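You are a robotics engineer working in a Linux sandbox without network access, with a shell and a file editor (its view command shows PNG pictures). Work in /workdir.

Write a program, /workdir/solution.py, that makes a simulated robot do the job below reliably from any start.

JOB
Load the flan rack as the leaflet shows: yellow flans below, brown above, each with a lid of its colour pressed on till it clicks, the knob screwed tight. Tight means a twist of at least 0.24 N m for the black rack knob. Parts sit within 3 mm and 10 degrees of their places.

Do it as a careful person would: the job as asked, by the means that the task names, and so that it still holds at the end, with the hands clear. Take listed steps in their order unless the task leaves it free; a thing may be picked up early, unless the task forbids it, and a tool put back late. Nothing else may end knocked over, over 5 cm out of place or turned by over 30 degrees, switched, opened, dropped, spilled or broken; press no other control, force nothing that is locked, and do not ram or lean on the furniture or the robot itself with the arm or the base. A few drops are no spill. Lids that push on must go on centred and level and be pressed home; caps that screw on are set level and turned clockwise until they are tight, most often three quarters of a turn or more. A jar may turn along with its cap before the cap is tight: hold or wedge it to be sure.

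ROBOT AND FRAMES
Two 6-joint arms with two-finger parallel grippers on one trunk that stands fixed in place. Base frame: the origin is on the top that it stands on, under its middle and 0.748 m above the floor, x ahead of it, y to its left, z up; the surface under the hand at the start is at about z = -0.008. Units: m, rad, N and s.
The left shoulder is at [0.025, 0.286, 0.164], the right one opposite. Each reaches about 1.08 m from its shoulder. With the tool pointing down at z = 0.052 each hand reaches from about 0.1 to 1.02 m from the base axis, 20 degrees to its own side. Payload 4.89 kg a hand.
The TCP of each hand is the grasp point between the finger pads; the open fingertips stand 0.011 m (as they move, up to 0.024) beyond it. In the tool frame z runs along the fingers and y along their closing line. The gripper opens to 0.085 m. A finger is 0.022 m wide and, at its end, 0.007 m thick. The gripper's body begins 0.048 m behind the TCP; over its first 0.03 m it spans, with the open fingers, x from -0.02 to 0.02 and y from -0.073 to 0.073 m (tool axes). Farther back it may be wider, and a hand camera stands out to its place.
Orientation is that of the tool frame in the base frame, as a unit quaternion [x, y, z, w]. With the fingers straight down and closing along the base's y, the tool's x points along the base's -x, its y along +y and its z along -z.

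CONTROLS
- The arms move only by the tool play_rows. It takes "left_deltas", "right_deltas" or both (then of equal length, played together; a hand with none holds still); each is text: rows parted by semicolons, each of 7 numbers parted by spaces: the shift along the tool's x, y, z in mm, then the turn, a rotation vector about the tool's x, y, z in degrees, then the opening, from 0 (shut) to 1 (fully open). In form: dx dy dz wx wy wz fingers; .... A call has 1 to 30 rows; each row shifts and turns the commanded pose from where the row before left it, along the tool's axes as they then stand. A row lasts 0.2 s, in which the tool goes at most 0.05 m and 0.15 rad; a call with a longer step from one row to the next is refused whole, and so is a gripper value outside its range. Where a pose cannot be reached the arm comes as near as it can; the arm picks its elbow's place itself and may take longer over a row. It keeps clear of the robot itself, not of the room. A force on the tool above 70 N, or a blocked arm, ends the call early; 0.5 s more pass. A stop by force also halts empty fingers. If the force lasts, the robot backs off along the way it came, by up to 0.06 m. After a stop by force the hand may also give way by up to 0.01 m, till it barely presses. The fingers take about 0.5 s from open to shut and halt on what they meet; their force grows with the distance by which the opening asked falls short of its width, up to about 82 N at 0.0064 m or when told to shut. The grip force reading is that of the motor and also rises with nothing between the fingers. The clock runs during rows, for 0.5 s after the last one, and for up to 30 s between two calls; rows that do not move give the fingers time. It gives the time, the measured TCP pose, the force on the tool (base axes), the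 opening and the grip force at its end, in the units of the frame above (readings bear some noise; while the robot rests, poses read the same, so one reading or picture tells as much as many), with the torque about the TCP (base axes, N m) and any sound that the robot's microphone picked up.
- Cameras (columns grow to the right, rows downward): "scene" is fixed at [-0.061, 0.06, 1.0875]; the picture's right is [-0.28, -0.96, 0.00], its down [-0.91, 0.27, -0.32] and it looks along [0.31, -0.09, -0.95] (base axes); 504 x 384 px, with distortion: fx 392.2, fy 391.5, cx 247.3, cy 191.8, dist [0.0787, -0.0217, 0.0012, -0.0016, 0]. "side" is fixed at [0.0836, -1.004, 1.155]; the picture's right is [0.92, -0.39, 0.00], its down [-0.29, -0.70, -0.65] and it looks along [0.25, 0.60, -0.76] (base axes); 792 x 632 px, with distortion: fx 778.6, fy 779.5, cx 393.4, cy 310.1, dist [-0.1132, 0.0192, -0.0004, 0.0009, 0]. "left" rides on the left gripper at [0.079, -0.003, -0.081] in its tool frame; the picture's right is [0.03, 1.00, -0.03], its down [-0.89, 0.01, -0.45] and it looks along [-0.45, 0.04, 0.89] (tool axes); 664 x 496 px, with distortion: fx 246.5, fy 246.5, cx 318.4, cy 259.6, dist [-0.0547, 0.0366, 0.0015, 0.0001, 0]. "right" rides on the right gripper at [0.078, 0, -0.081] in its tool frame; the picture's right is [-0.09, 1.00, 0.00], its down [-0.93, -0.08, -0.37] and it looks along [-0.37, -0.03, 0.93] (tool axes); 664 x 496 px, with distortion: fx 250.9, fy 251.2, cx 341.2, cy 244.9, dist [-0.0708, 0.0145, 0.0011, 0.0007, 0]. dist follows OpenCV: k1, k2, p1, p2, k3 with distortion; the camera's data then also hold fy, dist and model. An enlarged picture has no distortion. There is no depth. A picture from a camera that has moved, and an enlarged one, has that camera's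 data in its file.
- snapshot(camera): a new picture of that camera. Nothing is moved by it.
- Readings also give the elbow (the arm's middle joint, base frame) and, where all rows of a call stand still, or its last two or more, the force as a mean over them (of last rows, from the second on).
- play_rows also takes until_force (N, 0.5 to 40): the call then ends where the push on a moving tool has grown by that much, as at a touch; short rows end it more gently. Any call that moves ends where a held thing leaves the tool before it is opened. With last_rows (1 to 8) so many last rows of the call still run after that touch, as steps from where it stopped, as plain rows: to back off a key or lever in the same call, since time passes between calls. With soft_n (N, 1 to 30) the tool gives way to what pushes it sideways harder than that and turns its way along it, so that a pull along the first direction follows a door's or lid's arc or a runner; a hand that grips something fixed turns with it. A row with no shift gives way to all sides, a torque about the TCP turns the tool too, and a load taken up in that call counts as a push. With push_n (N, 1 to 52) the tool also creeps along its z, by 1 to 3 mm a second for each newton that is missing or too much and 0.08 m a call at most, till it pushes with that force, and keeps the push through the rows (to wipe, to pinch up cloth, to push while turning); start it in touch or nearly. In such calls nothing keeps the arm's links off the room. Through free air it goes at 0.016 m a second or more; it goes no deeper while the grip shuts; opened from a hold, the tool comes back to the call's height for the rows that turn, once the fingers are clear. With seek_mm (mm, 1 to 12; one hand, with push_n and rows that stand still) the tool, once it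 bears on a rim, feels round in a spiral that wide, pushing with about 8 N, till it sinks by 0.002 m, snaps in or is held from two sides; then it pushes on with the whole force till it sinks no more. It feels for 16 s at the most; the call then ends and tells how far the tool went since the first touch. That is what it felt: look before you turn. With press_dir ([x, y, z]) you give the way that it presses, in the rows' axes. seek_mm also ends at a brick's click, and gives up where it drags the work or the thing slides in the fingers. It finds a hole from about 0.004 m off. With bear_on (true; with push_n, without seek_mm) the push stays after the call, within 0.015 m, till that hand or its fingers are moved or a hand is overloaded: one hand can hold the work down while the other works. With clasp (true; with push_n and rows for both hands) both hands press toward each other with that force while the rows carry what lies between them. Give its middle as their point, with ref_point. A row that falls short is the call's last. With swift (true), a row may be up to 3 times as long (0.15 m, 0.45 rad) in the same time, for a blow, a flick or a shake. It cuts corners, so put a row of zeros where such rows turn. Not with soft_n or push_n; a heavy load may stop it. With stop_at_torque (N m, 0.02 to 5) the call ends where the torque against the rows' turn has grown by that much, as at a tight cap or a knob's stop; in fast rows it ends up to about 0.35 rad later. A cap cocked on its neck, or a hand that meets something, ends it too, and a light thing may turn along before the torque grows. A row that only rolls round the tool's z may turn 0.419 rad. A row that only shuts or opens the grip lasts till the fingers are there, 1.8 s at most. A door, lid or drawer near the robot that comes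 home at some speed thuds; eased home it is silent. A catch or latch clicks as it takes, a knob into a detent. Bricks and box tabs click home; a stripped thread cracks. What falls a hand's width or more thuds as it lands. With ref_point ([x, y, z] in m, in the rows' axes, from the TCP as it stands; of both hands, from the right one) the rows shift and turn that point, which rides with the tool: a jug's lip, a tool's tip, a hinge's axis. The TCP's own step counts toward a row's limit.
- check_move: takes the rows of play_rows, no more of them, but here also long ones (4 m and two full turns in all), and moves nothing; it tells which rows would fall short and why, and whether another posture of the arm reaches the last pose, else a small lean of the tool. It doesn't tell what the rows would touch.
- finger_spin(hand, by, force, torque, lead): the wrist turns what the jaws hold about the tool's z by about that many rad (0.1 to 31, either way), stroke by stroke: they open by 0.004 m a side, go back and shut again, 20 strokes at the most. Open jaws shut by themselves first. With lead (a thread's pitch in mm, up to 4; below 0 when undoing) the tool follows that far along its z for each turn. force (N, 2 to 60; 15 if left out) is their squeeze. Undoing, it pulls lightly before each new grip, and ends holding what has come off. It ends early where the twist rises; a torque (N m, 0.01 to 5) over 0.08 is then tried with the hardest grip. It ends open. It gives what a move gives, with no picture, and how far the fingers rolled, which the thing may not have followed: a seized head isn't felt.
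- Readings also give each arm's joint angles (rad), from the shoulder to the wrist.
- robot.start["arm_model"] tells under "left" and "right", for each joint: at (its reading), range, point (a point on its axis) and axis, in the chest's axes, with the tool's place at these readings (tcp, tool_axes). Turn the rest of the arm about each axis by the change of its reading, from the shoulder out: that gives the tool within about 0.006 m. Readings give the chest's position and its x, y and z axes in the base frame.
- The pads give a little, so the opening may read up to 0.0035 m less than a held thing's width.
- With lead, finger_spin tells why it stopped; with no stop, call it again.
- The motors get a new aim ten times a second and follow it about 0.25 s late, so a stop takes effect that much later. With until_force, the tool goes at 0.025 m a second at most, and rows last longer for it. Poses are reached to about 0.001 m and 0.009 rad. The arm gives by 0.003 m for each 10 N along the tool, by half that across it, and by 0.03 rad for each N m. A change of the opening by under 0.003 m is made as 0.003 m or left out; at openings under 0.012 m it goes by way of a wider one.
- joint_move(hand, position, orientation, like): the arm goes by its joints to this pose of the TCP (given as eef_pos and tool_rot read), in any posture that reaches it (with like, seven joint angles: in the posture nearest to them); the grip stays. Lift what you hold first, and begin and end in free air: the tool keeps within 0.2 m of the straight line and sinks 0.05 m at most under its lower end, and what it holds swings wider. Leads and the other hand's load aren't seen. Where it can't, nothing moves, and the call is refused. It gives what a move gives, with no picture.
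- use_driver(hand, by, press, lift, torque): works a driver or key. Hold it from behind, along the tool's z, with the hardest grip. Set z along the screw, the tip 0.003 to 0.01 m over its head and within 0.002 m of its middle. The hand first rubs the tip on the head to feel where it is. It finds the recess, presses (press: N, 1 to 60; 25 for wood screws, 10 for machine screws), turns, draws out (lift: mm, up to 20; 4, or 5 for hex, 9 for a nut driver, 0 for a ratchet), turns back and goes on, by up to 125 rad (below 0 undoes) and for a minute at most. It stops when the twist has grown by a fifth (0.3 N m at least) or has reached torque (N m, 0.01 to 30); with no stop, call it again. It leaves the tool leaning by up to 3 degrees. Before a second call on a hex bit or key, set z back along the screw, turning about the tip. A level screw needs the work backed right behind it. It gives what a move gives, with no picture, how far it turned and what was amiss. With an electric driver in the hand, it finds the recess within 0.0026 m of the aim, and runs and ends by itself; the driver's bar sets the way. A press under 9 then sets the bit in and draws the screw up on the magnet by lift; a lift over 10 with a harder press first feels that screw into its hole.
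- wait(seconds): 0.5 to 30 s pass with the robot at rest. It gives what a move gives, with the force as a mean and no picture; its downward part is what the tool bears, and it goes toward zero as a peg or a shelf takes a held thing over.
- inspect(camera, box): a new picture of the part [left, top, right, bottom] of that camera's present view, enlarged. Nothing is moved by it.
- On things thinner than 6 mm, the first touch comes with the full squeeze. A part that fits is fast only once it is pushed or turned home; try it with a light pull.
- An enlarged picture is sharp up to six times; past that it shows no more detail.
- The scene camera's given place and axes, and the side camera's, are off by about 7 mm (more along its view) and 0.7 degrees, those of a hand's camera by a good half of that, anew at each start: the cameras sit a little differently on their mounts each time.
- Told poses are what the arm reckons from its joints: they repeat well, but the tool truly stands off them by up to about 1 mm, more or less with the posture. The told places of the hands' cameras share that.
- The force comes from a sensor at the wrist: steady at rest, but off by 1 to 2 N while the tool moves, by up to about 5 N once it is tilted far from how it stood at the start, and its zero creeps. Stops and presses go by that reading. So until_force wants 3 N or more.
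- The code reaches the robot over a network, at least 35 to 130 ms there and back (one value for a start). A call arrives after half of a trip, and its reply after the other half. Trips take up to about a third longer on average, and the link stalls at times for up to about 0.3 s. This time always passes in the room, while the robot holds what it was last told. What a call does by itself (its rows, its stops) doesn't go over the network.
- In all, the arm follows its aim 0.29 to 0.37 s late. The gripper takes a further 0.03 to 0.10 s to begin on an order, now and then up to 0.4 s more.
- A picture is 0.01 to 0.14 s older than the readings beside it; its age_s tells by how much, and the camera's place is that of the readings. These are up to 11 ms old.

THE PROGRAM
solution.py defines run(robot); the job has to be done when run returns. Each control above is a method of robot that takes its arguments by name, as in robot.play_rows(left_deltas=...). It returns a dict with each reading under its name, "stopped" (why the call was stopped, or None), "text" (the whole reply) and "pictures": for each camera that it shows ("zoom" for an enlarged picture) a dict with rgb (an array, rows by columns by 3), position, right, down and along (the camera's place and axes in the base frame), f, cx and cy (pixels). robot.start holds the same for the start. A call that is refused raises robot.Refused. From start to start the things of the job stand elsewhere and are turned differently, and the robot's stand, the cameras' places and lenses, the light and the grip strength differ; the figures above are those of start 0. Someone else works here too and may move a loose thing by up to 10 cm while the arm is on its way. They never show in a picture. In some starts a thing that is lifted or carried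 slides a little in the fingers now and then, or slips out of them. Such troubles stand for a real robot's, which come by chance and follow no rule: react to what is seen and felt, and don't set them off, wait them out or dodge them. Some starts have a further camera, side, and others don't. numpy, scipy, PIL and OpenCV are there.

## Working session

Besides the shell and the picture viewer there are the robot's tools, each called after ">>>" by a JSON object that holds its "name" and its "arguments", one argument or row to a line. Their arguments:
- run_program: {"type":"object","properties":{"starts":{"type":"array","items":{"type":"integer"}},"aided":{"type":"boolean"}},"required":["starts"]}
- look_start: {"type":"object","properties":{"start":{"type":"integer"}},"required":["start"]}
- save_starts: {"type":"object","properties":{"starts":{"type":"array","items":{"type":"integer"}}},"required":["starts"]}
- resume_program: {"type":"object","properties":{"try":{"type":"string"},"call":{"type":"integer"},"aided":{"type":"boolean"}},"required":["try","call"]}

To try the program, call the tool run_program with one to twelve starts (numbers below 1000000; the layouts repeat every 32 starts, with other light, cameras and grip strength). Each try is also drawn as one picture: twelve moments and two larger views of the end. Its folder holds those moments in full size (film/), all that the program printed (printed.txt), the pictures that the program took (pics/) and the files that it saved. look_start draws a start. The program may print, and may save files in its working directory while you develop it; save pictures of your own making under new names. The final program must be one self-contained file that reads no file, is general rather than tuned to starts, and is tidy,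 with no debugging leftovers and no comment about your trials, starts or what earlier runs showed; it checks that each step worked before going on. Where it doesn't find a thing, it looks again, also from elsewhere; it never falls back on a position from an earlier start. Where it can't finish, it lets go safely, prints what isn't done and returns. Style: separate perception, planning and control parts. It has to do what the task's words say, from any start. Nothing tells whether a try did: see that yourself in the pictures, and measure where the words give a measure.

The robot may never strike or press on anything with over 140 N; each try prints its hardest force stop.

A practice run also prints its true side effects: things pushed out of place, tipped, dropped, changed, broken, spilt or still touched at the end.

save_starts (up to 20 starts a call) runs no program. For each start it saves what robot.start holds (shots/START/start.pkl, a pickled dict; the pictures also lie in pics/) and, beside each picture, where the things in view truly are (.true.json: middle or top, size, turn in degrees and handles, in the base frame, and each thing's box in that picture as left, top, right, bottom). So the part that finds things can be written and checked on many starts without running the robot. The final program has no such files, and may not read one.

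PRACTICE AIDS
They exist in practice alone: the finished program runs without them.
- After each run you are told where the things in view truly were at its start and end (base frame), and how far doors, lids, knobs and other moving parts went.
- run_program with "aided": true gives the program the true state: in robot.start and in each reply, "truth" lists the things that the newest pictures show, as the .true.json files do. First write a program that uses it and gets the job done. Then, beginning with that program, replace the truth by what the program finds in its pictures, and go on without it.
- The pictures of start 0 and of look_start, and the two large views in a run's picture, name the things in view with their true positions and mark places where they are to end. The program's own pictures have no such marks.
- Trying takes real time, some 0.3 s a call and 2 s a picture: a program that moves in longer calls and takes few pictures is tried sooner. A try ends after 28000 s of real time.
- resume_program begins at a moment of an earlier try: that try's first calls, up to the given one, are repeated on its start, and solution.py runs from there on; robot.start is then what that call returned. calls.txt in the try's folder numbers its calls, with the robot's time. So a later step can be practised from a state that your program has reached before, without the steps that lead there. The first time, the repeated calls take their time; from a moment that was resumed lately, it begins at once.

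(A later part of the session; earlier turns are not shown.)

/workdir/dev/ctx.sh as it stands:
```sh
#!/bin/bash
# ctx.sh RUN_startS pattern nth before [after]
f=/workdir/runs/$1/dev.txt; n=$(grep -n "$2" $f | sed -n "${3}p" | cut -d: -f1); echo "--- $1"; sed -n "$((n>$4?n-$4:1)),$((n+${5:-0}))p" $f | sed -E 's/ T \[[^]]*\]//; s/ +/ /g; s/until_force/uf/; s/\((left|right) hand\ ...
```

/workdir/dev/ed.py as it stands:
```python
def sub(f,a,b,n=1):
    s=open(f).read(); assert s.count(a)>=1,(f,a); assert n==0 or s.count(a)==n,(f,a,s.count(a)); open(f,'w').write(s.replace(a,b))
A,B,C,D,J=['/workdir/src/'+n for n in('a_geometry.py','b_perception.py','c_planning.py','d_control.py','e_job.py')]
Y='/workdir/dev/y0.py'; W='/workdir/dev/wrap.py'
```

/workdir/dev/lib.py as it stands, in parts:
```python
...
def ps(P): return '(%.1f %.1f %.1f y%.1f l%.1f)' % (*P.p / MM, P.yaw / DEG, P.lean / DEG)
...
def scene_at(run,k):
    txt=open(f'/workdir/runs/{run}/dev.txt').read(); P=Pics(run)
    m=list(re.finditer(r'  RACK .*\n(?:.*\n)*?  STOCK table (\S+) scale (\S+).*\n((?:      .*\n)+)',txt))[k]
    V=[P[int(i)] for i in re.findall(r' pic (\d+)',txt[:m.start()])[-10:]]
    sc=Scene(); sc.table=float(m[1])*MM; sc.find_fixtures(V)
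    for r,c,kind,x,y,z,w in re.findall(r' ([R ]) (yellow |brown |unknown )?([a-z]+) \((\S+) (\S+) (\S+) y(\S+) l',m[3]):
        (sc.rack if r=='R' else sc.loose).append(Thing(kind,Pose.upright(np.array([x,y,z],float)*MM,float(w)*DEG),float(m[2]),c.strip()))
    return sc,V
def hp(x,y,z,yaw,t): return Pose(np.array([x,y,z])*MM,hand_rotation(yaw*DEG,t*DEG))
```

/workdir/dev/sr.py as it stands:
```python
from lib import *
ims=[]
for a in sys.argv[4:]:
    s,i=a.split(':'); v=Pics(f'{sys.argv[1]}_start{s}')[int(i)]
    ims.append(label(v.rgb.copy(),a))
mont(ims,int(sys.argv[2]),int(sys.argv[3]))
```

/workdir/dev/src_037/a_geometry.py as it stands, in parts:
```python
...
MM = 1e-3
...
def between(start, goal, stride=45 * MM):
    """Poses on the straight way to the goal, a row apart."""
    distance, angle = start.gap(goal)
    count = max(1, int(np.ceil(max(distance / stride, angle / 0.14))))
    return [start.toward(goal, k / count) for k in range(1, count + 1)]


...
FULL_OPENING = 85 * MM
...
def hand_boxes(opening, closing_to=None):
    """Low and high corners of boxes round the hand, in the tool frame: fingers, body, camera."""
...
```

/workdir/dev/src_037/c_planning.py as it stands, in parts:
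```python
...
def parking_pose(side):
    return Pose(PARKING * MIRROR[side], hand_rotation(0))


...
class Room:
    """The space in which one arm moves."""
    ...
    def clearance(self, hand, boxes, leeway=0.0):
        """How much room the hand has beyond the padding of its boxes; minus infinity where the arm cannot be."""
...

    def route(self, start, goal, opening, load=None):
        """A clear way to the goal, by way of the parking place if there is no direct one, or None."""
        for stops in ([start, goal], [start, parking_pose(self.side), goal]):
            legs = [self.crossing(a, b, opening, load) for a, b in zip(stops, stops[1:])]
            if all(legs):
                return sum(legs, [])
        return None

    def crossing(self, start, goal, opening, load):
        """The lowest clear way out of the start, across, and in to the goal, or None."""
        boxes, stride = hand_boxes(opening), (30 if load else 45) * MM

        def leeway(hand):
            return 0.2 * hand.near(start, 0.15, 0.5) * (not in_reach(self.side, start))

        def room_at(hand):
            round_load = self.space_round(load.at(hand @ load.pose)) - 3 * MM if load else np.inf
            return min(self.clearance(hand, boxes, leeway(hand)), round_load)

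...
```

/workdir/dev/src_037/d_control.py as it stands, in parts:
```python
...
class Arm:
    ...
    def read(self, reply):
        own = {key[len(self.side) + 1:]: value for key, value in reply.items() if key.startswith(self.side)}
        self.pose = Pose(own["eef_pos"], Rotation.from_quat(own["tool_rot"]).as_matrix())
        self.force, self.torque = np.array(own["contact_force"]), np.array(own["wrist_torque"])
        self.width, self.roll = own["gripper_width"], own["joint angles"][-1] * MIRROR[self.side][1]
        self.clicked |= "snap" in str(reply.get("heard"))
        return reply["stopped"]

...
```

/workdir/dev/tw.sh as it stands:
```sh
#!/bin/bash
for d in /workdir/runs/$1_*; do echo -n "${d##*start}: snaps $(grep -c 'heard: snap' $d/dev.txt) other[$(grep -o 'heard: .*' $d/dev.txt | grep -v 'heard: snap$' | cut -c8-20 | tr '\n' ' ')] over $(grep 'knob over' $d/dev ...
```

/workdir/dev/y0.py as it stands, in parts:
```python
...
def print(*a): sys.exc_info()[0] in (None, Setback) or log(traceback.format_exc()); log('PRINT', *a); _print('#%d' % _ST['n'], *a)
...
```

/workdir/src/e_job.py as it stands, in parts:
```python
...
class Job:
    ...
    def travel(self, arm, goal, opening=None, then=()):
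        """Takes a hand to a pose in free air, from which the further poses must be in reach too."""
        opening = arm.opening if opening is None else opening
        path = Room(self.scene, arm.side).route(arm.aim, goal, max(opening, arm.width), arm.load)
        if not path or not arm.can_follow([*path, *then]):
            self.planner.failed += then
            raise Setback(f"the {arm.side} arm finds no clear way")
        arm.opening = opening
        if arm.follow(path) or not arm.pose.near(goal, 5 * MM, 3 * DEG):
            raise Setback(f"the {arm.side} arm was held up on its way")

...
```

>>> {"name": "run_program", "arguments": {
  "starts": [2,4,6,9,11,13,17,22]
}}

```text
start 2: the program ran to its end; ended at 1973 s after 957 calls; force stops 0; side effects: none; picture: runs/039_start2/film.png
truly, at the start (base frame, m): rack foot middle [0.268, -0.108, 0.073], turned -3.0 degrees; three-cup tier middle [0.58, 0.148, 0.025], turned -167.0 degrees; three-cup tier middle [0.467, -0.438, 0.025], turned -112.0 degrees; egg flan middle [0.368, 0.042, 0.024], turned -70.0 degrees; egg flan middle [0.305, 0.106, 0.024], turned -132.0 degrees; egg flan middle [0.27, 0.049, 0.024], turned 115.0 degrees; coffee flan middle [0.395, 0.213, 0.024], turned 125.0 degrees; coffee flan middle [0.28, 0.23, 0.024], turned -39.0 degrees; coffee flan middle [0.378, 0.136, 0.024], turned 10.0 degrees; spoked lid guard middle [0.455, -0.071, 0.006], turned -100.0 degrees; yellow flan lid middle [0.305, -0.449, 0.009], turned 134.0 degrees; yellow flan lid middle [0.223, -0.364, 0.009], turned -101.0 degrees; yellow flan lid middle [0.31, -0.29, 0.009], turned -58.0 degrees; brown flan lid middle [0.205, -0.471, 0.009], turned 4.0 degrees; brown flan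 lid middle [0.297, -0.379, 0.009], turned 114.0 degrees; brown flan lid middle [0.212, -0.264, 0.009], turned 51.0 degrees
truly, at the end (base frame, m): rack foot middle [0.268, -0.106, 0.073], turned -4.0 degrees; three-cup tier middle [0.277, -0.112, 0.092], turned -123.0 degrees; three-cup tier middle [0.277, -0.112, 0.037], turned -125.0 degrees; egg flan middle [0.305, -0.131, 0.034], turned -81.0 degrees; egg flan middle [0.226, -0.124, 0.034], turned 100.0 degrees; egg flan middle [0.272, -0.06, 0.034], turned 164.0 degrees; coffee flan middle [0.306, -0.13, 0.09], turned 169.0 degrees; coffee flan middle [0.227, -0.126, 0.09], turned -39.0 degrees; coffee flan middle [0.27, -0.06, 0.09], turned 12.0 degrees; spoked lid guard middle [0.268, -0.106, 0.129], turned -124.0 degrees; yellow flan lid middle [0.226, -0.124, 0.053], turned -17.0 degrees; yellow flan lid middle [0.272, -0.06, 0.053], turned -20.0 degrees; yellow flan lid middle [0.305, -0.131, 0.053], turned -68.0 degrees; brown flan lid middle [0.306, -0.13, 0.109], turned -57.0 degrees; brown flan lid middle [0.27, -0.06, 0.109], turned 113.0 degrees; brown flan lid middle [0.227, -0.126, 0.109], turned 49.0 degrees
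#145 Setback: DROP yellow lid
#311 Setback: the brown flan slipped out of the fingers
#430 Setback: DROP brown flan
#555 Setback: DROP brown lid
#806 Setback: DROP knob
#957 The rack is loaded and the knob is tight.

start 4: the program ran to its end; ended at 1624 s after 752 calls; force stops 0; side effects: none; picture: runs/039_start4/film.png
truly, at the start (base frame, m): rack foot middle [0.3, 0.075, 0.073], turned -101.0 degrees; three-cup tier middle [0.581, 0.32, 0.026], turned -33.0 degrees; three-cup tier middle [0.46, -0.326, 0.026], turned -68.0 degrees; egg flan middle [0.364, 0.186, 0.025], turned 28.0 degrees; egg flan middle [0.324, 0.281, 0.025], turned -117.0 degrees; egg flan middle [0.422, 0.27, 0.025], turned -151.0 degrees; coffee flan middle [0.317, 0.397, 0.025], turned -99.0 degrees; coffee flan middle [0.275, 0.243, 0.025], turned 81.0 degrees; coffee flan middle [0.41, 0.372, 0.025], turned 140.0 degrees; spoked lid guard middle [0.437, 0.046, 0.007], turned 73.0 degrees; yellow flan lid middle [0.303, -0.123, 0.01], turned -27.0 degrees; yellow flan lid middle [0.311, -0.193, 0.01], turned 116.0 degrees; yellow flan lid middle [0.278, -0.289, 0.01], turned 21.0 degrees; brown flan lid middle [0.17, -0.279, 0.01], turned -170.0 degrees; brown flan lid middle [0.22, -0.158, 0.01], turned -54.0 degrees; brown flan lid middle [0.213, -0.088, 0.01], turned 0.0 degrees
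truly, at the end (base frame, m): rack foot middle [0.299, 0.075, 0.073], turned -101.0 degrees; three-cup tier middle [0.296, 0.085, 0.092], turned 19.0 degrees; three-cup tier middle [0.311, 0.073, 0.037], turned -99.0 degrees; egg flan middle [0.284, 0.116, 0.035], turned -111.0 degrees; egg flan middle [0.343, 0.068, 0.035], turned -103.0 degrees; egg flan middle [0.272, 0.04, 0.035], turned 169.0 degrees; coffee flan middle [0.343, 0.067, 0.089], turned -75.0 degrees; coffee flan middle [0.27, 0.041, 0.089], turned 142.0 degrees; coffee flan middle [0.285, 0.117, 0.089], turned 140.0 degrees; spoked lid guard middle [0.299, 0.074, 0.127], turned 78.0 degrees; yellow flan lid middle [0.343, 0.068, 0.054], turned -19.0 degrees; yellow flan lid middle [0.284, 0.116, 0.054], turned -124.0 degrees; yellow flan lid middle [0.272, 0.04, 0.054], turned -54.0 degrees; brown flan lid middle [0.27, 0.041, 0.108], turned -169.0 degrees; brown flan lid middle [0.343, 0.067, 0.108], turned -56.0 degrees; brown flan lid middle [0.285, 0.117, 0.108], turned 0.0 degrees
#83 Setback: DROP yellow flan
#183 Setback: DROP yellow lid
#298 Setback: DROP yellow lid
#632 Setback: DROP knob
#752 The rack is loaded and the knob is tight.

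start 6: the program ran to its end; ended at 1990 s after 909 calls; force stops 0; side effects: none; picture: runs/039_start6/film.png
truly, at the start (base frame, m): rack foot middle [0.26, 0.011, 0.071], turned -104.0 degrees; three-cup tier middle [0.565, 0.237, 0.023], turned 121.0 degrees; three-cup tier middle [0.383, -0.336, 0.023], turned 23.0 degrees; egg flan middle [0.297, 0.345, 0.023], turned -81.0 degrees; egg flan middle [0.305, 0.266, 0.023], turned -24.0 degrees; egg flan middle [0.356, 0.165, 0.023], turned 28.0 degrees; coffee flan middle [0.396, 0.226, 0.023], turned 18.0 degrees; coffee flan middle [0.411, 0.298, 0.023], turned -134.0 degrees; coffee flan middle [0.231, 0.157, 0.026], turned -165.0 degrees; spoked lid guard middle [0.43, 0.067, 0.005], turned -113.0 degrees; yellow flan lid middle [0.131, -0.295, 0.008], turned 171.0 degrees; yellow flan lid middle [0.238, -0.23, 0.008], turned 157.0 degrees; yellow flan lid middle [0.157, -0.226, 0.008], turned 35.0 degrees; brown flan lid middle [0.211, -0.313, 0.008], turned -169.0 degrees; brown flan lid middle [0.267, -0.145, 0.008], turned 36.0 degrees; brown flan lid middle [0.179, -0.099, 0.008], turned 165.0 degrees
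truly, at the end (base frame, m): rack foot middle [0.26, 0.012, 0.071], turned -104.0 degrees; three-cup tier middle [0.252, 0.004, 0.089], turned 135.0 degrees; three-cup tier middle [0.258, 0.022, 0.035], turned 16.0 degrees; egg flan middle [0.249, 0.054, 0.032], turned 109.0 degrees; egg flan middle [0.304, 0.0, 0.032], turned -14.0 degrees; egg flan middle [0.23, -0.02, 0.032], turned -93.0 degrees; coffee flan middle [0.303, 0.0, 0.087], turned 76.0 degrees; coffee flan middle [0.248, 0.055, 0.087], turned -134.0 degrees; coffee flan middle [0.228, -0.021, 0.087], turned -168.0 degrees; spoked lid guard middle [0.26, 0.012, 0.125], turned -104.0 degrees; yellow flan lid middle [0.249, 0.054, 0.051], turned -160.0 degrees; yellow flan lid middle [0.23, -0.02, 0.051], turned -114.0 degrees; yellow flan lid middle [0.304, 0.0, 0.051], turned 34.0 degrees; brown flan lid middle [0.303, 0.0, 0.106], turned -170.0 degrees; brown flan lid middle [0.228, -0.021, 0.106], turned 35.0 degrees; brown flan lid middle [0.248, 0.055, 0.106], turned 166.0 degrees
#137 Setback: DROP yellow lid
#247 Setback: DROP yellow lid
#418 Setback: DROP brown flan
#491 Setback: the brown flan does not go into its seat
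#585 Setback: the brown flan does not go into its seat
#655 Setback: no brown flan is in sight and in reach
#704 Setback: no brown flan is in sight and in reach
#909 The rack is loaded and the knob is tight.

start 9: the program ran to its end; ended at 1551 s after 747 calls; force stops 0; side effects: none; picture: runs/039_start9/film.png
truly, at the start (base frame, m): rack foot middle [0.303, 0.05, 0.075], turned -88.0 degrees; three-cup tier middle [0.639, 0.32, 0.027], turned -80.0 degrees; three-cup tier middle [0.552, -0.337, 0.027], turned -79.0 degrees; egg flan middle [0.449, 0.369, 0.026], turned 37.0 degrees; egg flan middle [0.344, 0.439, 0.026], turned -111.0 degrees; egg flan middle [0.398, 0.218, 0.026], turned -84.0 degrees; coffee flan middle [0.322, 0.323, 0.026], turned 72.0 degrees; coffee flan middle [0.421, 0.3, 0.026], turned -113.0 degrees; coffee flan middle [0.322, 0.248, 0.026], turned -166.0 degrees; spoked lid guard middle [0.485, 0.099, 0.008], turned -87.0 degrees; yellow flan lid middle [0.166, -0.289, 0.005], turned 94.0 degrees; yellow flan lid middle [0.337, -0.159, 0.011], turned -132.0 degrees; yellow flan lid middle [0.365, -0.253, 0.011], turned 57.0 degrees; brown flan lid middle [0.224, -0.126, 0.011], turned 173.0 degrees; brown flan lid middle [0.242, -0.212, 0.011], turned -13.0 degrees; brown flan lid middle [0.301, -0.09, 0.011], turned -165.0 degrees
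truly, at the end (base frame, m): rack foot middle [0.303, 0.052, 0.075], turned -90.0 degrees; three-cup tier middle [0.314, 0.053, 0.093], turned -89.0 degrees; three-cup tier middle [0.314, 0.052, 0.039], turned -90.0 degrees; egg flan middle [0.28, 0.091, 0.036], turned -123.0 degrees; egg flan middle [0.281, 0.013, 0.036], turned 118.0 degrees; egg flan middle [0.348, 0.053, 0.036], turned -106.0 degrees; coffee flan middle [0.281, 0.014, 0.091], turned 70.0 degrees; coffee flan middle [0.347, 0.053, 0.091], turned -113.0 degrees; coffee flan middle [0.28, 0.092, 0.091], turned -145.0 degrees; spoked lid guard middle [0.302, 0.053, 0.129], turned -89.0 degrees; yellow flan lid middle [0.28, 0.091, 0.055], turned 114.0 degrees; yellow flan lid middle [0.281, 0.013, 0.055], turned -164.0 degrees; yellow flan lid middle [0.348, 0.053, 0.055], turned 37.0 degrees; brown flan lid middle [0.347, 0.053, 0.11], turned 171.0 degrees; brown flan lid middle [0.28, 0.092, 0.11], turned -32.0 degrees; brown flan lid middle [0.281, 0.014, 0.11], turned -177.0 degrees
#128 Setback: the yellow lid is not where it was
#210 Setback: DROP yellow lid
#350 Setback: DROP brown flan
#481 Setback: DROP brown lid
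#565 Setback: DROP brown lid
#747 The rack is loaded and the knob is tight.

start 11: the program ran to its end; ended at 1930 s after 916 calls; force stops 0; side effects: none; picture: runs/039_start11/film.png
truly, at the start (base frame, m): rack foot middle [0.279, 0.031, 0.064], turned -89.0 degrees; three-cup tier middle [0.604, 0.234, 0.017], turned -17.0 degrees; three-cup tier middle [0.395, -0.354, 0.017], turned 29.0 degrees; egg flan middle [0.275, 0.166, 0.017], turned -96.0 degrees; egg flan middle [0.399, 0.235, 0.017], turned 143.0 degrees; egg flan middle [0.343, 0.389, 0.017], turned 64.0 degrees; coffee flan middle [0.373, 0.169, 0.017], turned 16.0 degrees; coffee flan middle [0.291, 0.271, 0.017], turned 146.0 degrees; coffee flan middle [0.44, 0.322, 0.017], turned 41.0 degrees; spoked lid guard middle [0.45, 0.085, -0.001], turned -117.0 degrees; yellow flan lid middle [0.306, -0.111, 0.002], turned 98.0 degrees; yellow flan lid middle [0.294, -0.199, 0.002], turned -62.0 degrees; yellow flan lid middle [0.215, -0.11, 0.002], turned 179.0 degrees; brown flan lid middle [0.252, -0.306, 0.002], turned -58.0 degrees; brown flan lid middle [0.08, -0.262, -0.004], turned 149.0 degrees; brown flan lid middle [0.172, -0.303, 0.002], turned 121.0 degrees
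truly, at the end (base frame, m): rack foot middle [0.279, 0.031, 0.064], turned -89.0 degrees; three-cup tier middle [0.274, 0.04, 0.082], turned 31.0 degrees; three-cup tier middle [0.274, 0.04, 0.029], turned 32.0 degrees; egg flan middle [0.259, -0.008, 0.026], turned -97.0 degrees; egg flan middle [0.256, 0.068, 0.026], turned 155.0 degrees; egg flan middle [0.323, 0.033, 0.026], turned 43.0 degrees; coffee flan middle [0.257, 0.068, 0.079], turned -16.0 degrees; coffee flan middle [0.258, -0.008, 0.079], turned 69.0 degrees; coffee flan middle [0.323, 0.031, 0.079], turned 40.0 degrees; spoked lid guard middle [0.279, 0.03, 0.117], turned -89.0 degrees; yellow flan lid middle [0.256, 0.068, 0.045], turned 178.0 degrees; yellow flan lid middle [0.259, -0.008, 0.045], turned -69.0 degrees; yellow flan lid middle [0.323, 0.033, 0.045], turned 178.0 degrees; brown flan lid middle [0.258, -0.008, 0.098], turned 126.0 degrees; brown flan lid middle [0.257, 0.068, 0.098], turned 150.0 degrees; brown flan lid middle [0.323, 0.031, 0.098], turned 120.0 degrees
#100 Setback: DROP yellow flan
#177 Setback: DROP yellow flan
#257 Setback: DROP yellow lid
#352 Setback: no yellow lid is in sight and in reach
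#555 Setback: DROP brown lid
#622 Setback: the brown lid slipped out of the fingers
#916 The rack is loaded and the knob is tight.

start 13: the program ran to its end; ended at 1613 s after 723 calls; force stops 0; side effects: none; picture: runs/039_start13/film.png
truly, at the start (base frame, m): rack foot middle [0.272, 0.046, 0.071], turned -92.0 degrees; three-cup tier middle [0.582, 0.332, 0.023], turned -97.0 degrees; three-cup tier middle [0.47, -0.295, 0.023], turned 1.0 degrees; egg flan middle [0.28, 0.293, 0.023], turned -9.0 degrees; egg flan middle [0.351, 0.302, 0.023], turned 128.0 degrees; egg flan middle [0.27, 0.231, 0.023], turned 22.0 degrees; coffee flan middle [0.277, 0.398, 0.023], turned 58.0 degrees; coffee flan middle [0.4, 0.395, 0.023], turned 85.0 degrees; coffee flan middle [0.339, 0.229, 0.023], turned 6.0 degrees; spoked lid guard middle [0.457, 0.098, 0.005], turned -104.0 degrees; yellow flan lid middle [0.224, -0.261, 0.008], turned 118.0 degrees; yellow flan lid middle [0.312, -0.204, 0.008], turned -57.0 degrees; yellow flan lid middle [0.3, -0.276, 0.008], turned 71.0 degrees; brown flan lid middle [0.243, -0.131, 0.008], turned -178.0 degrees; brown flan lid middle [0.122, -0.235, 0.002], turned 174.0 degrees; brown flan lid middle [0.323, -0.103, 0.008], turned -176.0 degrees
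truly, at the end (base frame, m): rack foot middle [0.199, 0.053, 0.071], turned -92.0 degrees; three-cup tier middle [0.209, 0.053, 0.035], turned -92.0 degrees; three-cup tier middle [0.193, 0.063, 0.09], turned 28.0 degrees; egg flan middle [0.243, 0.052, 0.032], turned 85.0 degrees; egg flan middle [0.177, 0.094, 0.032], turned -95.0 degrees; egg flan middle [0.174, 0.016, 0.032], turned 9.0 degrees; coffee flan middle [0.243, 0.051, 0.087], turned 56.0 degrees; coffee flan middle [0.174, 0.015, 0.087], turned 141.0 degrees; coffee flan middle [0.178, 0.093, 0.087], turned -19.0 degrees; spoked lid guard middle [0.198, 0.053, 0.126], turned -93.0 degrees; yellow flan lid middle [0.174, 0.016, 0.051], turned -23.0 degrees; yellow flan lid middle [0.243, 0.052, 0.051], turned -70.0 degrees; yellow flan lid middle [0.177, 0.094, 0.051], turned 100.0 degrees; brown flan lid middle [0.174, 0.015, 0.106], turned 179.0 degrees; brown flan lid middle [0.243, 0.051, 0.106], turned 171.0 degrees; brown flan lid middle [0.178, 0.093, 0.106], turned 111.0 degrees
#132 Setback: DROP yellow lid
#214 Setback: DROP yellow lid
#265 Setback: the right arm was held up on its way
#330 Setback: DROP yellow lid
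#626 Setback: DROP knob
#723 The rack is loaded and the knob is tight.

start 17: the program ran to its end; ended at 1444 s after 669 calls; force stops 0; side effects: none; picture: runs/039_start17/film.png
truly, at the start (base frame, m): rack foot middle [0.249, -0.028, 0.068], turned -79.0 degrees; three-cup tier middle [0.527, 0.323, 0.019], turned -91.0 degrees; three-cup tier middle [0.489, -0.362, 0.019], turned -15.0 degrees; egg flan middle [0.243, 0.309, 0.019], turned -54.0 degrees; egg flan middle [0.236, 0.247, 0.019], turned -15.0 degrees; egg flan middle [0.327, 0.152, 0.019], turned -35.0 degrees; coffee flan middle [0.35, 0.356, 0.025], turned 39.0 degrees; coffee flan middle [0.327, 0.252, 0.019], turned 119.0 degrees; coffee flan middle [0.21, 0.107, 0.023], turned 74.0 degrees; spoked lid guard middle [0.428, 0.069, 0.001], turned -91.0 degrees; yellow flan lid middle [0.244, -0.287, 0.004], turned 75.0 degrees; yellow flan lid middle [0.318, -0.197, 0.004], turned -63.0 degrees; yellow flan lid middle [0.354, -0.344, 0.004], turned -28.0 degrees; brown flan lid middle [0.347, -0.265, 0.004], turned -154.0 degrees; brown flan lid middle [0.242, -0.418, 0.01], turned 63.0 degrees; brown flan lid middle [0.218, -0.197, 0.004], turned 116.0 degrees
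truly, at the end (base frame, m): rack foot middle [0.248, -0.028, 0.068], turned -79.0 degrees; three-cup tier middle [0.26, -0.025, 0.086], turned -79.0 degrees; three-cup tier middle [0.242, -0.02, 0.031], turned 42.0 degrees; egg flan middle [0.235, -0.071, 0.029], turned -45.0 degrees; egg flan middle [0.294, -0.018, 0.029], turned -51.0 degrees; egg flan middle [0.219, 0.006, 0.029], turned 76.0 degrees; coffee flan middle [0.234, -0.07, 0.084], turned -29.0 degrees; coffee flan middle [0.219, 0.007, 0.084], turned 2.0 degrees; coffee flan middle [0.293, -0.018, 0.084], turned 81.0 degrees; spoked lid guard middle [0.248, -0.028, 0.123], turned -79.0 degrees; yellow flan lid middle [0.294, -0.018, 0.048], turned 75.0 degrees; yellow flan lid middle [0.235, -0.071, 0.048], turned 97.0 degrees; yellow flan lid middle [0.219, 0.006, 0.048], turned 102.0 degrees; brown flan lid middle [0.234, -0.07, 0.103], turned -95.0 degrees; brown flan lid middle [0.293, -0.018, 0.103], turned 62.0 degrees; brown flan lid middle [0.219, 0.007, 0.103], turned 107.0 degrees
#86 Setback: DROP yellow flan
#301 Setback: DROP brown flan
#361 Setback: DROP brown flan
#554 Setback: DROP knob
#669 The rack is loaded and the knob is tight.

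start 22: the program ran to its end; ended at 1825 s after 858 calls; force stops 0; side effects: none; picture: runs/039_start22/film.png
truly, at the start (base frame, m): rack foot middle [0.245, -0.091, 0.068], turned -93.0 degrees; three-cup tier middle [0.489, 0.21, 0.021], turned -159.0 degrees; three-cup tier middle [0.5, -0.436, 0.021], turned -31.0 degrees; egg flan middle [0.328, 0.176, 0.021], turned -61.0 degrees; egg flan middle [0.223, 0.165, 0.021], turned 167.0 degrees; egg flan middle [0.318, 0.05, 0.021], turned 20.0 degrees; coffee flan middle [0.231, 0.272, 0.021], turned -147.0 degrees; coffee flan middle [0.328, 0.27, 0.021], turned 92.0 degrees; coffee flan middle [0.223, 0.06, 0.021], turned -163.0 degrees; spoked lid guard middle [0.416, -0.03, 0.004], turned -107.0 degrees; yellow flan lid middle [0.313, -0.403, 0.007], turned -14.0 degrees; yellow flan lid middle [0.195, -0.352, 0.007], turned -31.0 degrees; yellow flan lid middle [0.196, -0.248, 0.007], turned 163.0 degrees; brown flan lid middle [0.214, -0.429, 0.007], turned 164.0 degrees; brown flan lid middle [0.299, -0.339, 0.007], turned 9.0 degrees; brown flan lid middle [0.305, -0.267, 0.007], turned 78.0 degrees
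truly, at the end (base frame, m): rack foot middle [0.244, -0.091, 0.068], turned -93.0 degrees; three-cup tier middle [0.238, -0.101, 0.033], turned 147.0 degrees; three-cup tier middle [0.239, -0.082, 0.086], turned 27.0 degrees; egg flan middle [0.224, -0.053, 0.03], turned 149.0 degrees; egg flan middle [0.22, -0.128, 0.03], turned 57.0 degrees; egg flan middle [0.287, -0.095, 0.03], turned 1.0 degrees; coffee flan middle [0.22, -0.128, 0.083], turned -128.0 degrees; coffee flan middle [0.224, -0.053, 0.083], turned -39.0 degrees; coffee flan middle [0.287, -0.094, 0.083], turned -162.0 degrees; spoked lid guard middle [0.244, -0.091, 0.121], turned -95.0 degrees; yellow flan lid middle [0.22, -0.128, 0.049], turned -88.0 degrees; yellow flan lid middle [0.287, -0.095, 0.049], turned -31.0 degrees; yellow flan lid middle [0.224, -0.053, 0.049], turned -114.0 degrees; brown flan lid middle [0.287, -0.094, 0.102], turned 164.0 degrees; brown flan lid middle [0.224, -0.053, 0.102], turned 11.0 degrees; brown flan lid middle [0.22, -0.128, 0.102], turned -150.0 degrees
#172 Setback: DROP yellow lid
#277 Setback: the jaws did not close on the brown flan alone
#376 Setback: DROP brown flan
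#506 Setback: DROP brown lid
#745 Setback: DROP knob
#858 The rack is loaded and the knob is tight.
```

```bash
cd /workdir/dev; ./ctx.sh 039_start13 "held up" 1 32 0 | cut -c1-190; grep -E "  (RACK|POST)" ../runs/039_start13/dev.txt; grep -c Traceback ../runs/039_*/dev.txt; ./tw.sh 039 | cut -c1-60
```

```text
--- 039_start13
#252 pic 72 left f660
#254 t481 left=12 (247.8 62.2 256.9 y-47.9 t-20.1) F [ 0.5 0.9 -0.6] w85.3 g0 
#255 pic 73 left f654
#257 t484 left=12 (272.2 74.5 257.3 y-102.0 t-19.9) F [1.3 0.4 0.5] w85.3 g0 
#258 pic 74 left f660
#260 t488 left=12 (296.6 62.7 257.2 y-155.7 t-20.0) F [-0.4 0.1 -0.4] w85.3 g0 
#261 pic 75 left f660
 rack (272.7 44.9 -4.4 y-0.2 l0.0) 0.50
 POST (272.7 44.9 -4.4 y-0.2 l0.0) 1.014 0.62
 STOCK table -4.4 scale 1.014 trays 2 wall (684.7 -6.0 -4.4 y-8.9 l0.0)
 R foot (272.7 44.9 -4.4 y-0.2 l0.0) 0.62
 R post (272.7 44.9 -4.4 y-0.2 l0.0) 0.62
 R tier (272.7 44.9 7.3 y119.9 l0.0) 0.69
 R yellow flan (250.4 5.6 11.3 y-9.7 l0.0) 0.77
 R yellow flan (317.2 44.9 11.3 y100.0 l0.0) 0.75
 R yellow flan (250.8 83.8 11.3 y140.5 l0.0) 0.78
 R yellow lid (316.9 44.7 45.6 y-9.9 l0.0) 0.63
 guard (456.2 97.7 -4.4 y15.5 l0.0) 0.70
 tier (469.9 -306.3 -4.4 y91.3 l0.0) 0.73
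 brown lid (243.1 -131.1 1.6 y0.0 l0.0) 0.70
 brown lid (322.6 -102.8 1.6 y0.0 l0.0) 0.68
 brown flan (287.7 281.7 1.6 y-0.0 l0.0) 0.77
 brown lid (121.5 -235.9 -4.4 y0.0 l0.0) 0.72
 brown flan (399.6 394.5 1.6 y0.0 l0.0) 0.75
 yellow lid (330.9 -15.0 -4.4 y-0.0 l0.0) 0.49
 brown flan (276.6 398.0 1.6 y-0.0 l0.0) 0.77
 brown lid (384.8 -9.3 -0.1 y-0.3 l12.3) 0.40
 locate yellow lid (248.5 9.3 45.6 y-9.7 l0.0) moved [-1.91 3.72 0. ] dyaw 0.0 score 0.30 sc 0.998
 locate yellow lid (250.3 83.8 45.6 y140.5 l0.0) moved [-0.46 -0.01 0. ] dyaw 0.0 score 0.56 sc 1.025
 TAKE IN yellow lid c(250.3 83.8 51.5) az0 l0 b45.6 s0.56
#263 t519 left=27 (369.8 379.8 279.0 y0.2 t0.2) F [ 0. 0.7 -0.8] w85.3 g0 
#265 t525 right=20 (250.1 84.5 125.3 y-39.4 t1.4) F [ -2.9 -12.9 59.5] w0.0 g55 
PRINT Setback: the right arm was held up on its way
  RACK (271.4 45.4 -4.4 y0.0 l0.0) 0.71
  POST (271.6 45.4 -4.4 y-0.7 l0.0) 1.014 0.62
  RACK (272.2 44.9 -4.4 y-0.4 l0.0) 0.67
  POST (272.2 44.6 -4.4 y-0.3 l0.0) 1.014 0.62
  RACK (272.1 45.1 -4.4 y-0.2 l0.0) 0.59
  POST (272.7 44.9 -4.4 y-0.2 l0.0) 1.014 0.62
  RACK (200.9 48.5 -4.4 y-0.4 l0.0) 0.17
  POST (200.8 48.2 -4.4 y0.0 l0.0) 1.014 0.62
  RACK (197.1 51.6 -4.4 y0.0 l0.0) 0.63
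  POST (197.1 51.8 -4.4 y0.4 l0.0) 1.014 0.62
  RACK (196.9 51.6 -4.4 y0.1 l0.0) 0.64
  POST (197.1 51.7 -4.4 y0.3 l0.0) 1.014 0.62
  RACK (198.4 52.7 -4.4 y0.4 l0.0) 0.64
  POST (198.3 52.6 -4.4 y0.4 l0.0) 1.014 0.62
../runs/039_start11/dev.txt:0
../runs/039_start13/dev.txt:0
../runs/039_start17/dev.txt:0
../runs/039_start2/dev.txt:0
../runs/039_start22/dev.txt:0
../runs/039_start4/dev.txt:0
../runs/039_start6/dev.txt:0
../runs/039_start9/dev.txt:0
11: snaps 6 other[thud thud thud ] over 0.2 minrack 0.37 T 0
13: snaps 6 other[thud ] over 0.8 minrack 0.45 T 0.04 0.06 0
17: snaps 6 other[thud ] over 1.6 minrack 0.35 T 0.07 0.11 0
2: snaps 6 other[thud thud thud thud ] over 0.1 minrack 0.45
22: snaps 6 other[thud thud ] over 0.2 minrack 0.47 T 0.05 0
4: snaps 6 other[thud thud ] over 0.0 minrack 0.35 T 0.11 0.
6: snaps 6 other[] over 0.2 minrack 0.38 T 0.09 0.10 0.13 0.
9: snaps 6 other[thud thud thud ] over 0.2 minrack 0.44 T 0.
```

```bash
cd /workdir/dev; sed -n '/DROP brown flan row/,$p' ../runs/039_start6/dev.txt | grep -E "PICK|PRINT|OVERT|TAKE|aside|lowered|place |held" | head -70 | cut -c1-170
```

```text
PRINT Setback: DROP brown flan
  OVERTURNED brown flan c(115.4 -357.9 21.9) az-105 l78 b-3.3 s0.69
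== PICK brown flan left (396.6 225.9 1.2 y-0.0 l0.0) cpu 247
    held brown flan moved [0.71 0.33 0.03] turn [ 0.11 -0.31 -0.  ] score 0.85
    place (229.4 -21.7 115.4 y-120.1 t0.4) op 65 cl 20.0 seat (229.2 -21.4 65.2 y0.0 l0.0) held [-0.15 -0.43 50.14]
    held brown flan moved [-0.49 -0.    0.04] turn [0.08 1.28 0.02] score 0.81
    place (229.7 -21.2 115.4 y-120.1 t0.9) op 65 cl 19.8 seat (229.2 -21.4 65.2 y0.0 l0.0) held [ 0.29 -0.48 50.18]
    held brown flan moved [-0.29  0.34  0.07] turn [0.08 1.08 0.01] score 0.79
    place (229.7 -20.9 115.5 y-120.1 t-2.0) op 65 cl 18.7 seat (229.3 -21.8 65.2 y0.0 l0.0) held [ 0.79 -0.21 50.23]
PRINT Setback: the brown flan does not go into its seat
    aside (340.4 220.8 51.4 y-120.0 t-2.0) brown flan c(340.0 220.0 22.1) az73 l0 b1.2 s0.77 cl 20.0 cpu 251
  OVERTURNED brown flan c(116.5 -358.2 21.3) az-105 l78 b-3.9 s0.70
== PICK brown flan left (411.0 297.9 1.2 y-0.0 l0.0) cpu 292
    held brown flan moved [ 0.16 -0.43  0.03] turn [ 0.05 -0.36  0.  ] score 0.86
    place (248.6 53.2 115.2 y-109.8 t0.4) op 65 cl 10.0 seat (248.4 53.4 65.2 y0.0 l0.0) held [-0.12 -0.19 49.94]
    lowered to 0.2
== PICK brown flan left (341.4 221.1 1.2 y-0.0 l0.0) cpu 295
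    held brown flan moved [-0.25 -0.44 -0.04] turn [-0.04 -0.23  0.  ] score 0.79
    place (229.7 -21.8 115.9 y-149.9 t0.3) op 65 cl 15.7 seat (229.3 -21.8 65.2 y-40.0 l0.0) held [-0.67 -0.24 50.68]
    held brown flan moved [-0.   -0.12  0.19] turn [ 0.43  1.93 -0.  ] score 0.82
    place (230.2 -21.3 116.1 y-149.9 t-1.7) op 65 cl 15.4 seat (229.5 -21.4 65.2 y-40.0 l0.0) held [ 0.74 -0.68 50.85]
    held brown flan moved [-0.41  0.34  0.01] turn [0.13 0.57 0.01] score 0.80
    place (230.4 -21.0 116.1 y-149.9 t-2.3) op 65 cl 14.9 seat (229.5 -21.6 65.2 y-40.0 l0.0) held [ 0.75 -0.43 50.85]
PRINT Setback: the brown flan does not go into its seat
    aside (340.5 221.1 52.0 y-120.0 t-2.3) brown flan c(340.0 220.0 22.1) az127 l0 b1.2 s0.76 cl 20.0 cpu 299
  OVERTURNED brown flan c(118.4 -358.0 24.6) az-106 l77 b-0.7 s0.71
== PICK brown flan left (341.8 221.7 1.2 y-0.0 l0.0) cpu 337
    held brown flan moved [0.22 0.52 0.03] turn [ 0.15 -0.13  0.  ] score 0.86
    place (304.3 -0.6 115.3 y-49.7 t0.5) op 65 cl 10.2 seat (304.4 -0.5 65.2 y70.0 l0.0) held [-0.26 -0.19 50.04]
    lowered to -0.3
PRINT Setback: no brown flan is in sight and in reach
  OVERTURNED brown flan c(124.4 -358.8 28.1) az-105 l77 b2.8 s0.70
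PRINT Setback: no brown flan is in sight and in reach
  TAKE IN brown flan c(230.3 -21.2 86.2) az0 l0 b65.2 s0.62
== PICK brown lid right (212.0 -312.5 1.2 y-0.0 l0.0) cpu 423
    held brown lid moved [-0.17  0.19  0.51] turn [ 0. -0. -0.] score 0.87
    place (308.1 0.6 125.3 y19.9 t28.0) op 68 cl 7.2 seat (304.0 -0.8 99.4 y0.0 l0.0) held [-8.27  0.11 24.87]
    lowered to 0.6
== PICK brown lid right (267.7 -145.0 1.2 y-0.0 l0.0) cpu 433
    held brown lid moved [0.48 0.18 0.03] turn [-0.01  0.08  0.  ] score 0.84
    place (230.3 -20.1 121.7 y19.9 t0.4) op 68 cl 6.7 seat (228.9 -20.4 99.4 y0.0 l0.0) held [ 1.56  0.19 22.24]
    lowered to 0.9
== PICK brown lid left (178.9 -99.4 1.2 y-0.0 l0.0) cpu 441
    held brown lid moved [ 0.    0.72 -0.02] turn [ 0.05 -0.1   0.01] score 0.76
    place (249.1 53.1 126.7 y-59.9 t15.1) op 68 cl 7.2 seat (248.0 55.4 99.4 y0.0 l0.0) held [-4.71  0.16 27.  ]
    lowered to 1.2
== PICK guard left (430.2 66.4 -4.8 y7.3 l0.0) cpu 448
    held guard moved [ 0.12 -0.18 -0.06] turn [-0.01  0.11  0.23] score 0.68
    place (260.8 9.6 146.3 y-53.5 t0.2) op 42 cl 10.5 seat (260.6 9.5 115.8 y16.3 l0.0) held [ 0.01 -0.28 30.56]
    lowered to 0.3
== PICK knob left (365.3 -57.2 -4.8 y-0.0 l0.0) cpu 453
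    held knob moved [-0.03  0.62 -0.01] turn [0.06 0.04 0.  ] score 0.85
    place (260.6 9.9 178.5 y-160.1 t0.1) op 50 cl 20.0 seat (260.6 9.9 141.4 y20.0 l0.0) held [ 0.04 -0.02 37.01]
    lowered to -0.9
PRINT The rack is loaded and the knob is tight.
```

```bash
cd /workdir/dev; export OMP_NUM_THREADS=1 OPENBLAS_NUM_THREADS=1; ./ctx.sh 039_start13 "held up" 1 1 12 | cut -c1-190; sed -n 262,268p ../runs/039_start13/calls.txt | cut -c1-1500; ls ../runs/039_start13/film; python sr.py 039 3 500 13:71 13:73 13:75 13:76 13:80 13:86
```

```text
--- 039_start13
#265 t525 right=20 (250.1 84.5 125.3 y-39.4 t1.4) F [ -2.9 -12.9 59.5] w0.0 g55 
PRINT Setback: the right arm was held up on its way
#267 t529 right=16 (396.7 -254.7 277.9 y0.1 t10.0) F [0.8 0.3 0.2] w85.3 g0 
#268 pic 76 right f216
#270 t533 right=18 (394.6 -229.8 248.1 y90.0 t20.0) F [ 1.5 -0.9 -0.6] w85.3 g0 
#271 pic 77 right f216
#273 t537 right=16 (353.9 -148.8 238.3 y165.2 t9.9) F [-0.3 -0.6 0.1] w85.3 g0 
#274 pic 78 right f216
#276 t543 right=26 (307.1 -52.5 217.3 y20.2 t-9.8) F [-0.5 -1.4 -0.1] w85.3 g0 
#277 pic 79 right f216
#279 t548 right=22 (354.0 -48.5 228.4 y-79.9 t20.0) F [-0.9 0.4 0.1] w85.3 g0 
#280 pic 80 right f216
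#282 t553 right=18 (370.0 -379.6 280.3 y-0.3 t0.3) F [0.2 0.6 0.2] w85.3 g0 
#284 t555 left=9 (390.7 253.8 277.1 y-0.1 t10.0) F [ 0.6 1.4 -1.5] w85.3 g0 
262 513.2 s check_move
263 519.2 s play_rows
264 519.5 s check_move
265 524.7 s play_rows
266 524.8 s check_move
267 528.7 s play_rows
268 528.7 s snapshot
00_0s.png
01_44s.png
02_106s.png
03_158s.png
04_224s.png
05_315s.png
06_519s.png
07_756s.png
08_1007s.png
09_1176s.png
10_1412s.png
11_1613s.png
```

View /workdir/dev/m.png

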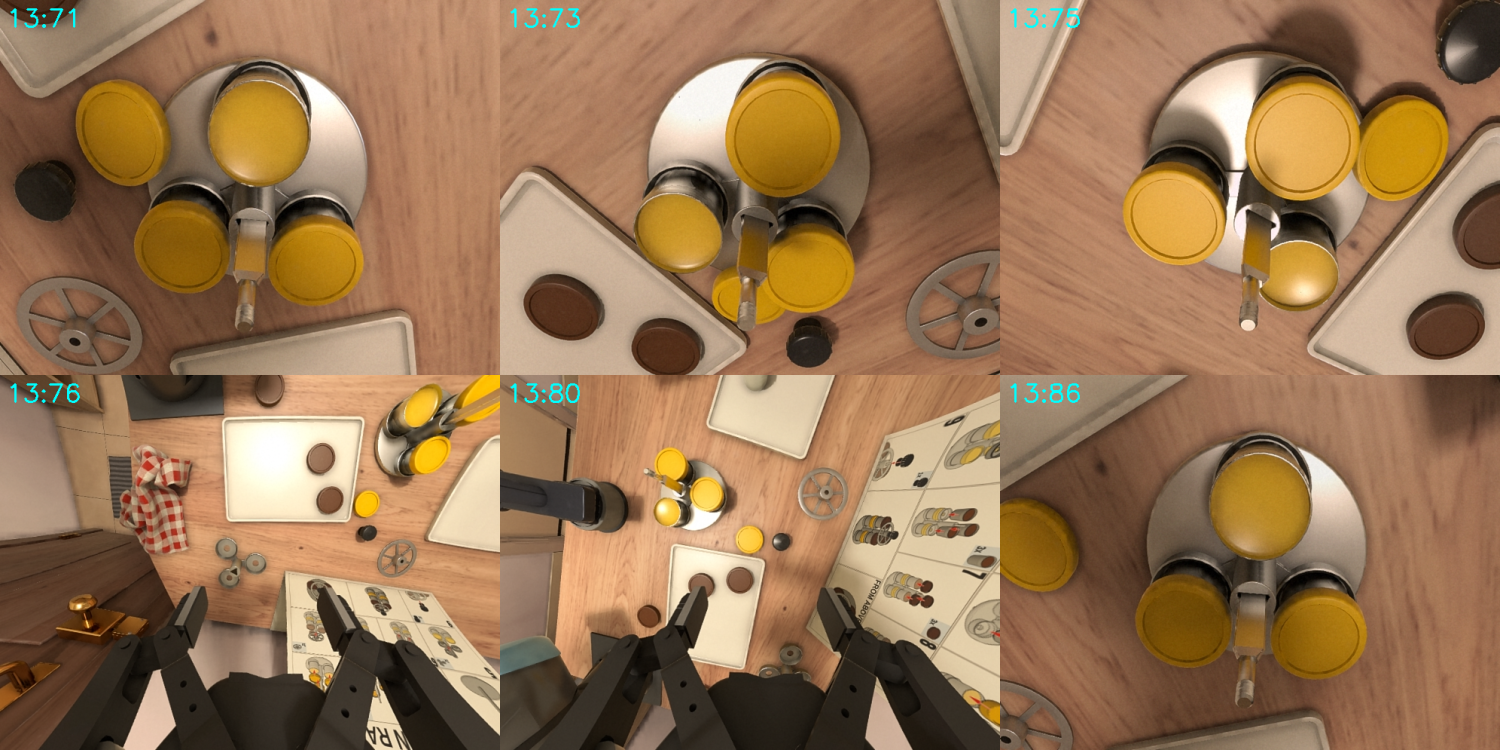

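```bash
cd /workdir/dev; export OMP_NUM_THREADS=1 OPENBLAS_NUM_THREADS=1; sed -n '/^def tip_reach/,/^def corners/p' ../src/a_geometry.py; cat > t73.py <<'E'
from lib import *
sc,V=scene_at('039_start13',2)
room=Room(sc,'right'); goal=hp(250.2,84,100,-40,0)
path=room.route(parking_pose('right'),goal,FULL_OPENING)
fine=[p for a,b in zip(path,path[1:]) for p in between(a,b,8*MM)]
for p in fine:
    c=room.clearance(p,hand_boxes(0))
    if c<10*MM: print(ps(p),'open %.1f shut %.1f'%(room.clearance(p,hand_boxes(FULL_OPENING))/MM,c/MM))
print([tuple((p.p/MM).round().astype(int).tolist()) for p in path[-9:]])
E
python t73.py
```

```text
def tip_reach(opening):
    """How far the fingertips stand beyond the TCP."""
    return np.sqrt((57.15 * MM) ** 2 - (opening / 2 - 5 * MM) ** 2) - 32.4 * MM


def hand_boxes(opening, closing_to=None):
    """Low and high corners of boxes round the hand, in the tool frame: fingers, body, camera."""
    y, tip = opening / 2 / MM, tip_reach(opening) / MM
    closed = opening if closing_to is None else closing_to
    finger = [((-11, closed / 2 / MM, tip - 38), (11, y + 7, tip_reach(closed) / MM)),
              ((-11, y, tip - 46), (11, y + 14, tip - 6)),
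              ((-20, y + 1, -85), (20, min(y + 36, 73), tip - 39))]
    mirrored = [((a[0], -b[1], a[2]), (b[0], -a[1], b[2])) for a, b in finger]
    body = [((-20, -73, -102), (20, 73, -48)), ((-38, -38, -200), (38, 38, -102)),
            ((-56, -19, -124), (-31, 19, -84)),
            ((38, -8, -130), (70, 8, -106)), ((60, -20, -118), (98, 20, -80))]
    return np.array(finger + mirrored + body) * MM


def corners(boxes):
(301.7 30.1 139.6 y0.0 l180.0) open 20.0 shut 7.4
(297.3 35.1 137.8 y0.0 l180.0) open 20.0 shut 2.3
(292.9 40.2 136.0 y180.0 l180.0) open 20.0 shut -0.2
(288.5 45.2 134.2 y90.0 l180.0) open 20.0 shut -4.8
(284.1 50.3 132.4 y0.0 l180.0) open 20.0 shut -8.7
(279.7 55.3 130.7 y90.0 l180.0) open 20.0 shut -7.8
(274.8 60.1 128.9 y0.0 l180.0) open 20.0 shut -6.9
(269.9 64.9 127.1 y0.0 l180.0) open 20.0 shut -8.7
(264.9 69.7 125.3 y-45.0 l180.0) open 20.0 shut -6.3
(260.0 74.4 123.6 y0.0 l180.0) open 19.7 shut 0.6
(255.1 79.2 121.8 y0.0 l180.0) open 20.0 shut 7.6
[(366, -72, 173), (349, -39, 163), (329, -6, 152), (306, 25, 141), (280, 55, 131), (250, 84, 120), (250, 84, 120), (250, 84, 100), (250, 84, 100)]
```

```bash
cd /workdir/dev; export OMP_NUM_THREADS=1 OPENBLAS_NUM_THREADS=1; python - <<'E'
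from ed import *
sub(C,"def route(self, start, goal, opening, load=None):","def route(self, start, goal, boxes, load=None):")
sub(C,"self.crossing(a, b, opening, load)","self.crossing(a, b, boxes, load)")
sub(C,"def crossing(self, start, goal, opening, load):","def crossing(self, start, goal, boxes, load):")
sub(C,"boxes, stride = hand_boxes(opening), (30 if load else 45) * MM","stride = (30 if load else 45) * MM")
sub(J,"""        path = Room(self.scene, arm.side).route(arm.aim, goal, max(opening, arm.width), arm.load)
""","""        swept = hand_boxes(max(opening, arm.width), min(opening, arm.width))
        path = Room(self.scene, arm.side).route(arm.aim, goal, swept, arm.load)
""")
E
python - <<'E'
import re,glob,collections
S=collections.defaultdict(list)
for f in sorted(glob.glob('../runs/03[0-9]_*/dev.txt')):
    t=open(f).read()
    for m in re.finditer(r'  STOCK .*\n(?:      .*\n)+((?:(?:  OVERTURNED|    locate|  TAKE IN).*\n)+)',t):
        for k,s in re.findall(r'locate (?:\w+ )?(\w+) \(.* score (\S+)',m[1]): S[k].append(float(s))
for k in S: print(k,sorted(S[k]))
E
grep -h "TAKE IN" ../runs/039_*/dev.txt
```

```text
tier [0.07, 0.08, 0.08, 0.08, 0.08, 0.08, 0.08, 0.08, 0.08, 0.08, 0.08, 0.08, 0.09, 0.09, 0.09, 0.09, 0.09, 0.09, 0.09, 0.09, 0.09, 0.09, 0.09, 0.09, 0.09, 0.09, 0.09, 0.09, 0.09, 0.09, 0.09, 0.09, 0.09, 0.1, 0.1, 0.1, 0.1, 0.1, 0.1, 0.1, 0.1, 0.1, 0.1, 0.11, 0.11, 0.11, 0.11, 0.11, 0.11, 0.11, 0.11, 0.12, 0.12, 0.12, 0.12, 0.12, 0.13, 0.13, 0.13, 0.13, 0.13, 0.13, 0.15, 0.37, 0.4, 0.65]
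flan [0.12, 0.13, 0.13, 0.13, 0.14, 0.14, 0.14, 0.14, 0.14, 0.14, 0.14, 0.14, 0.15, 0.15, 0.15, 0.15, 0.15, 0.15, 0.15, 0.15, 0.16, 0.16, 0.16, 0.16, 0.16, 0.16, 0.16, 0.16, 0.16, 0.16, 0.16, 0.16, 0.16, 0.16, 0.17, 0.17, 0.17, 0.17, 0.17, 0.17, 0.17, 0.17, 0.18, 0.18, 0.18, 0.18, 0.18, 0.18, 0.18, 0.18, 0.18, 0.18, 0.19, 0.19, 0.19, 0.19, 0.2, 0.2, 0.2, 0.2, 0.2, 0.2, 0.2, 0.21, 0.21, 0.21, 0.21, 0.21, 0.21, 0.21, 0.21, 0.22, 0.22, 0.22, 0.22, 0.22, 0.22, 0.23, 0.23, 0.23, 0.23, 0.23, 0.26, 0.33, 0.33, 0.34, 0.34, 0.35, 0.35, 0.35, 0.35, 0.35, 0.38, 0.39, 0.39, 0.57, 0.58, 0.59, 0.62, 0.64, 0.64, 0.65, 0.66, 0.67, 0.7]
guard [0.14, 0.14, 0.15, 0.15, 0.15, 0.15, 0.15, 0.17, 0.18]
lid [0.21, 0.22, 0.23, 0.24, 0.24, 0.24, 0.24, 0.24, 0.24, 0.25, 0.25, 0.25, 0.25, 0.25, 0.25, 0.25, 0.26, 0.26, 0.26, 0.26, 0.26, 0.26, 0.26, 0.26, 0.26, 0.26, 0.27, 0.27, 0.27, 0.27, 0.27, 0.27, 0.27, 0.27, 0.27, 0.27, 0.27, 0.27, 0.27, 0.27, 0.27, 0.27, 0.28, 0.28, 0.28, 0.28, 0.28, 0.28, 0.28, 0.28, 0.28, 0.28, 0.28, 0.29, 0.29, 0.29, 0.29, 0.29, 0.29, 0.29, 0.3, 0.3, 0.3, 0.3, 0.3, 0.3, 0.3, 0.3, 0.31, 0.31, 0.32, 0.32, 0.33, 0.35, 0.35, 0.35, 0.36, 0.36, 0.36, 0.36, 0.38, 0.38, 0.38, 0.38, 0.39, 0.39, 0.39, 0.39, 0.4, 0.4, 0.4, 0.4, 0.4, 0.41, 0.42, 0.42, 0.43, 0.43, 0.44, 0.45, 0.56]
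knob [0.14, 0.16, 0.16, 0.17, 0.18, 0.18, 0.19, 0.2, 0.2, 0.2, 0.21, 0.21, 0.22, 0.25, 0.58]
  TAKE IN yellow lid c(250.3 83.8 51.5) az0 l0 b45.6 s0.56
  TAKE IN knob c(198.8 52.4 156.9) az0 l0 b142.6 s0.58
  TAKE IN brown flan c(293.5 -21.2 83.2) az0 l0 b62.0 s0.59
  TAKE IN knob c(273.7 -38.4 131.7) az174 l2 b116.8 s0.61
  TAKE IN yellow flan c(343.3 69.5 35.1) az0 l0 b14.5 s0.65
  TAKE IN brown flan c(230.3 -21.2 86.2) az0 l0 b65.2 s0.62
```

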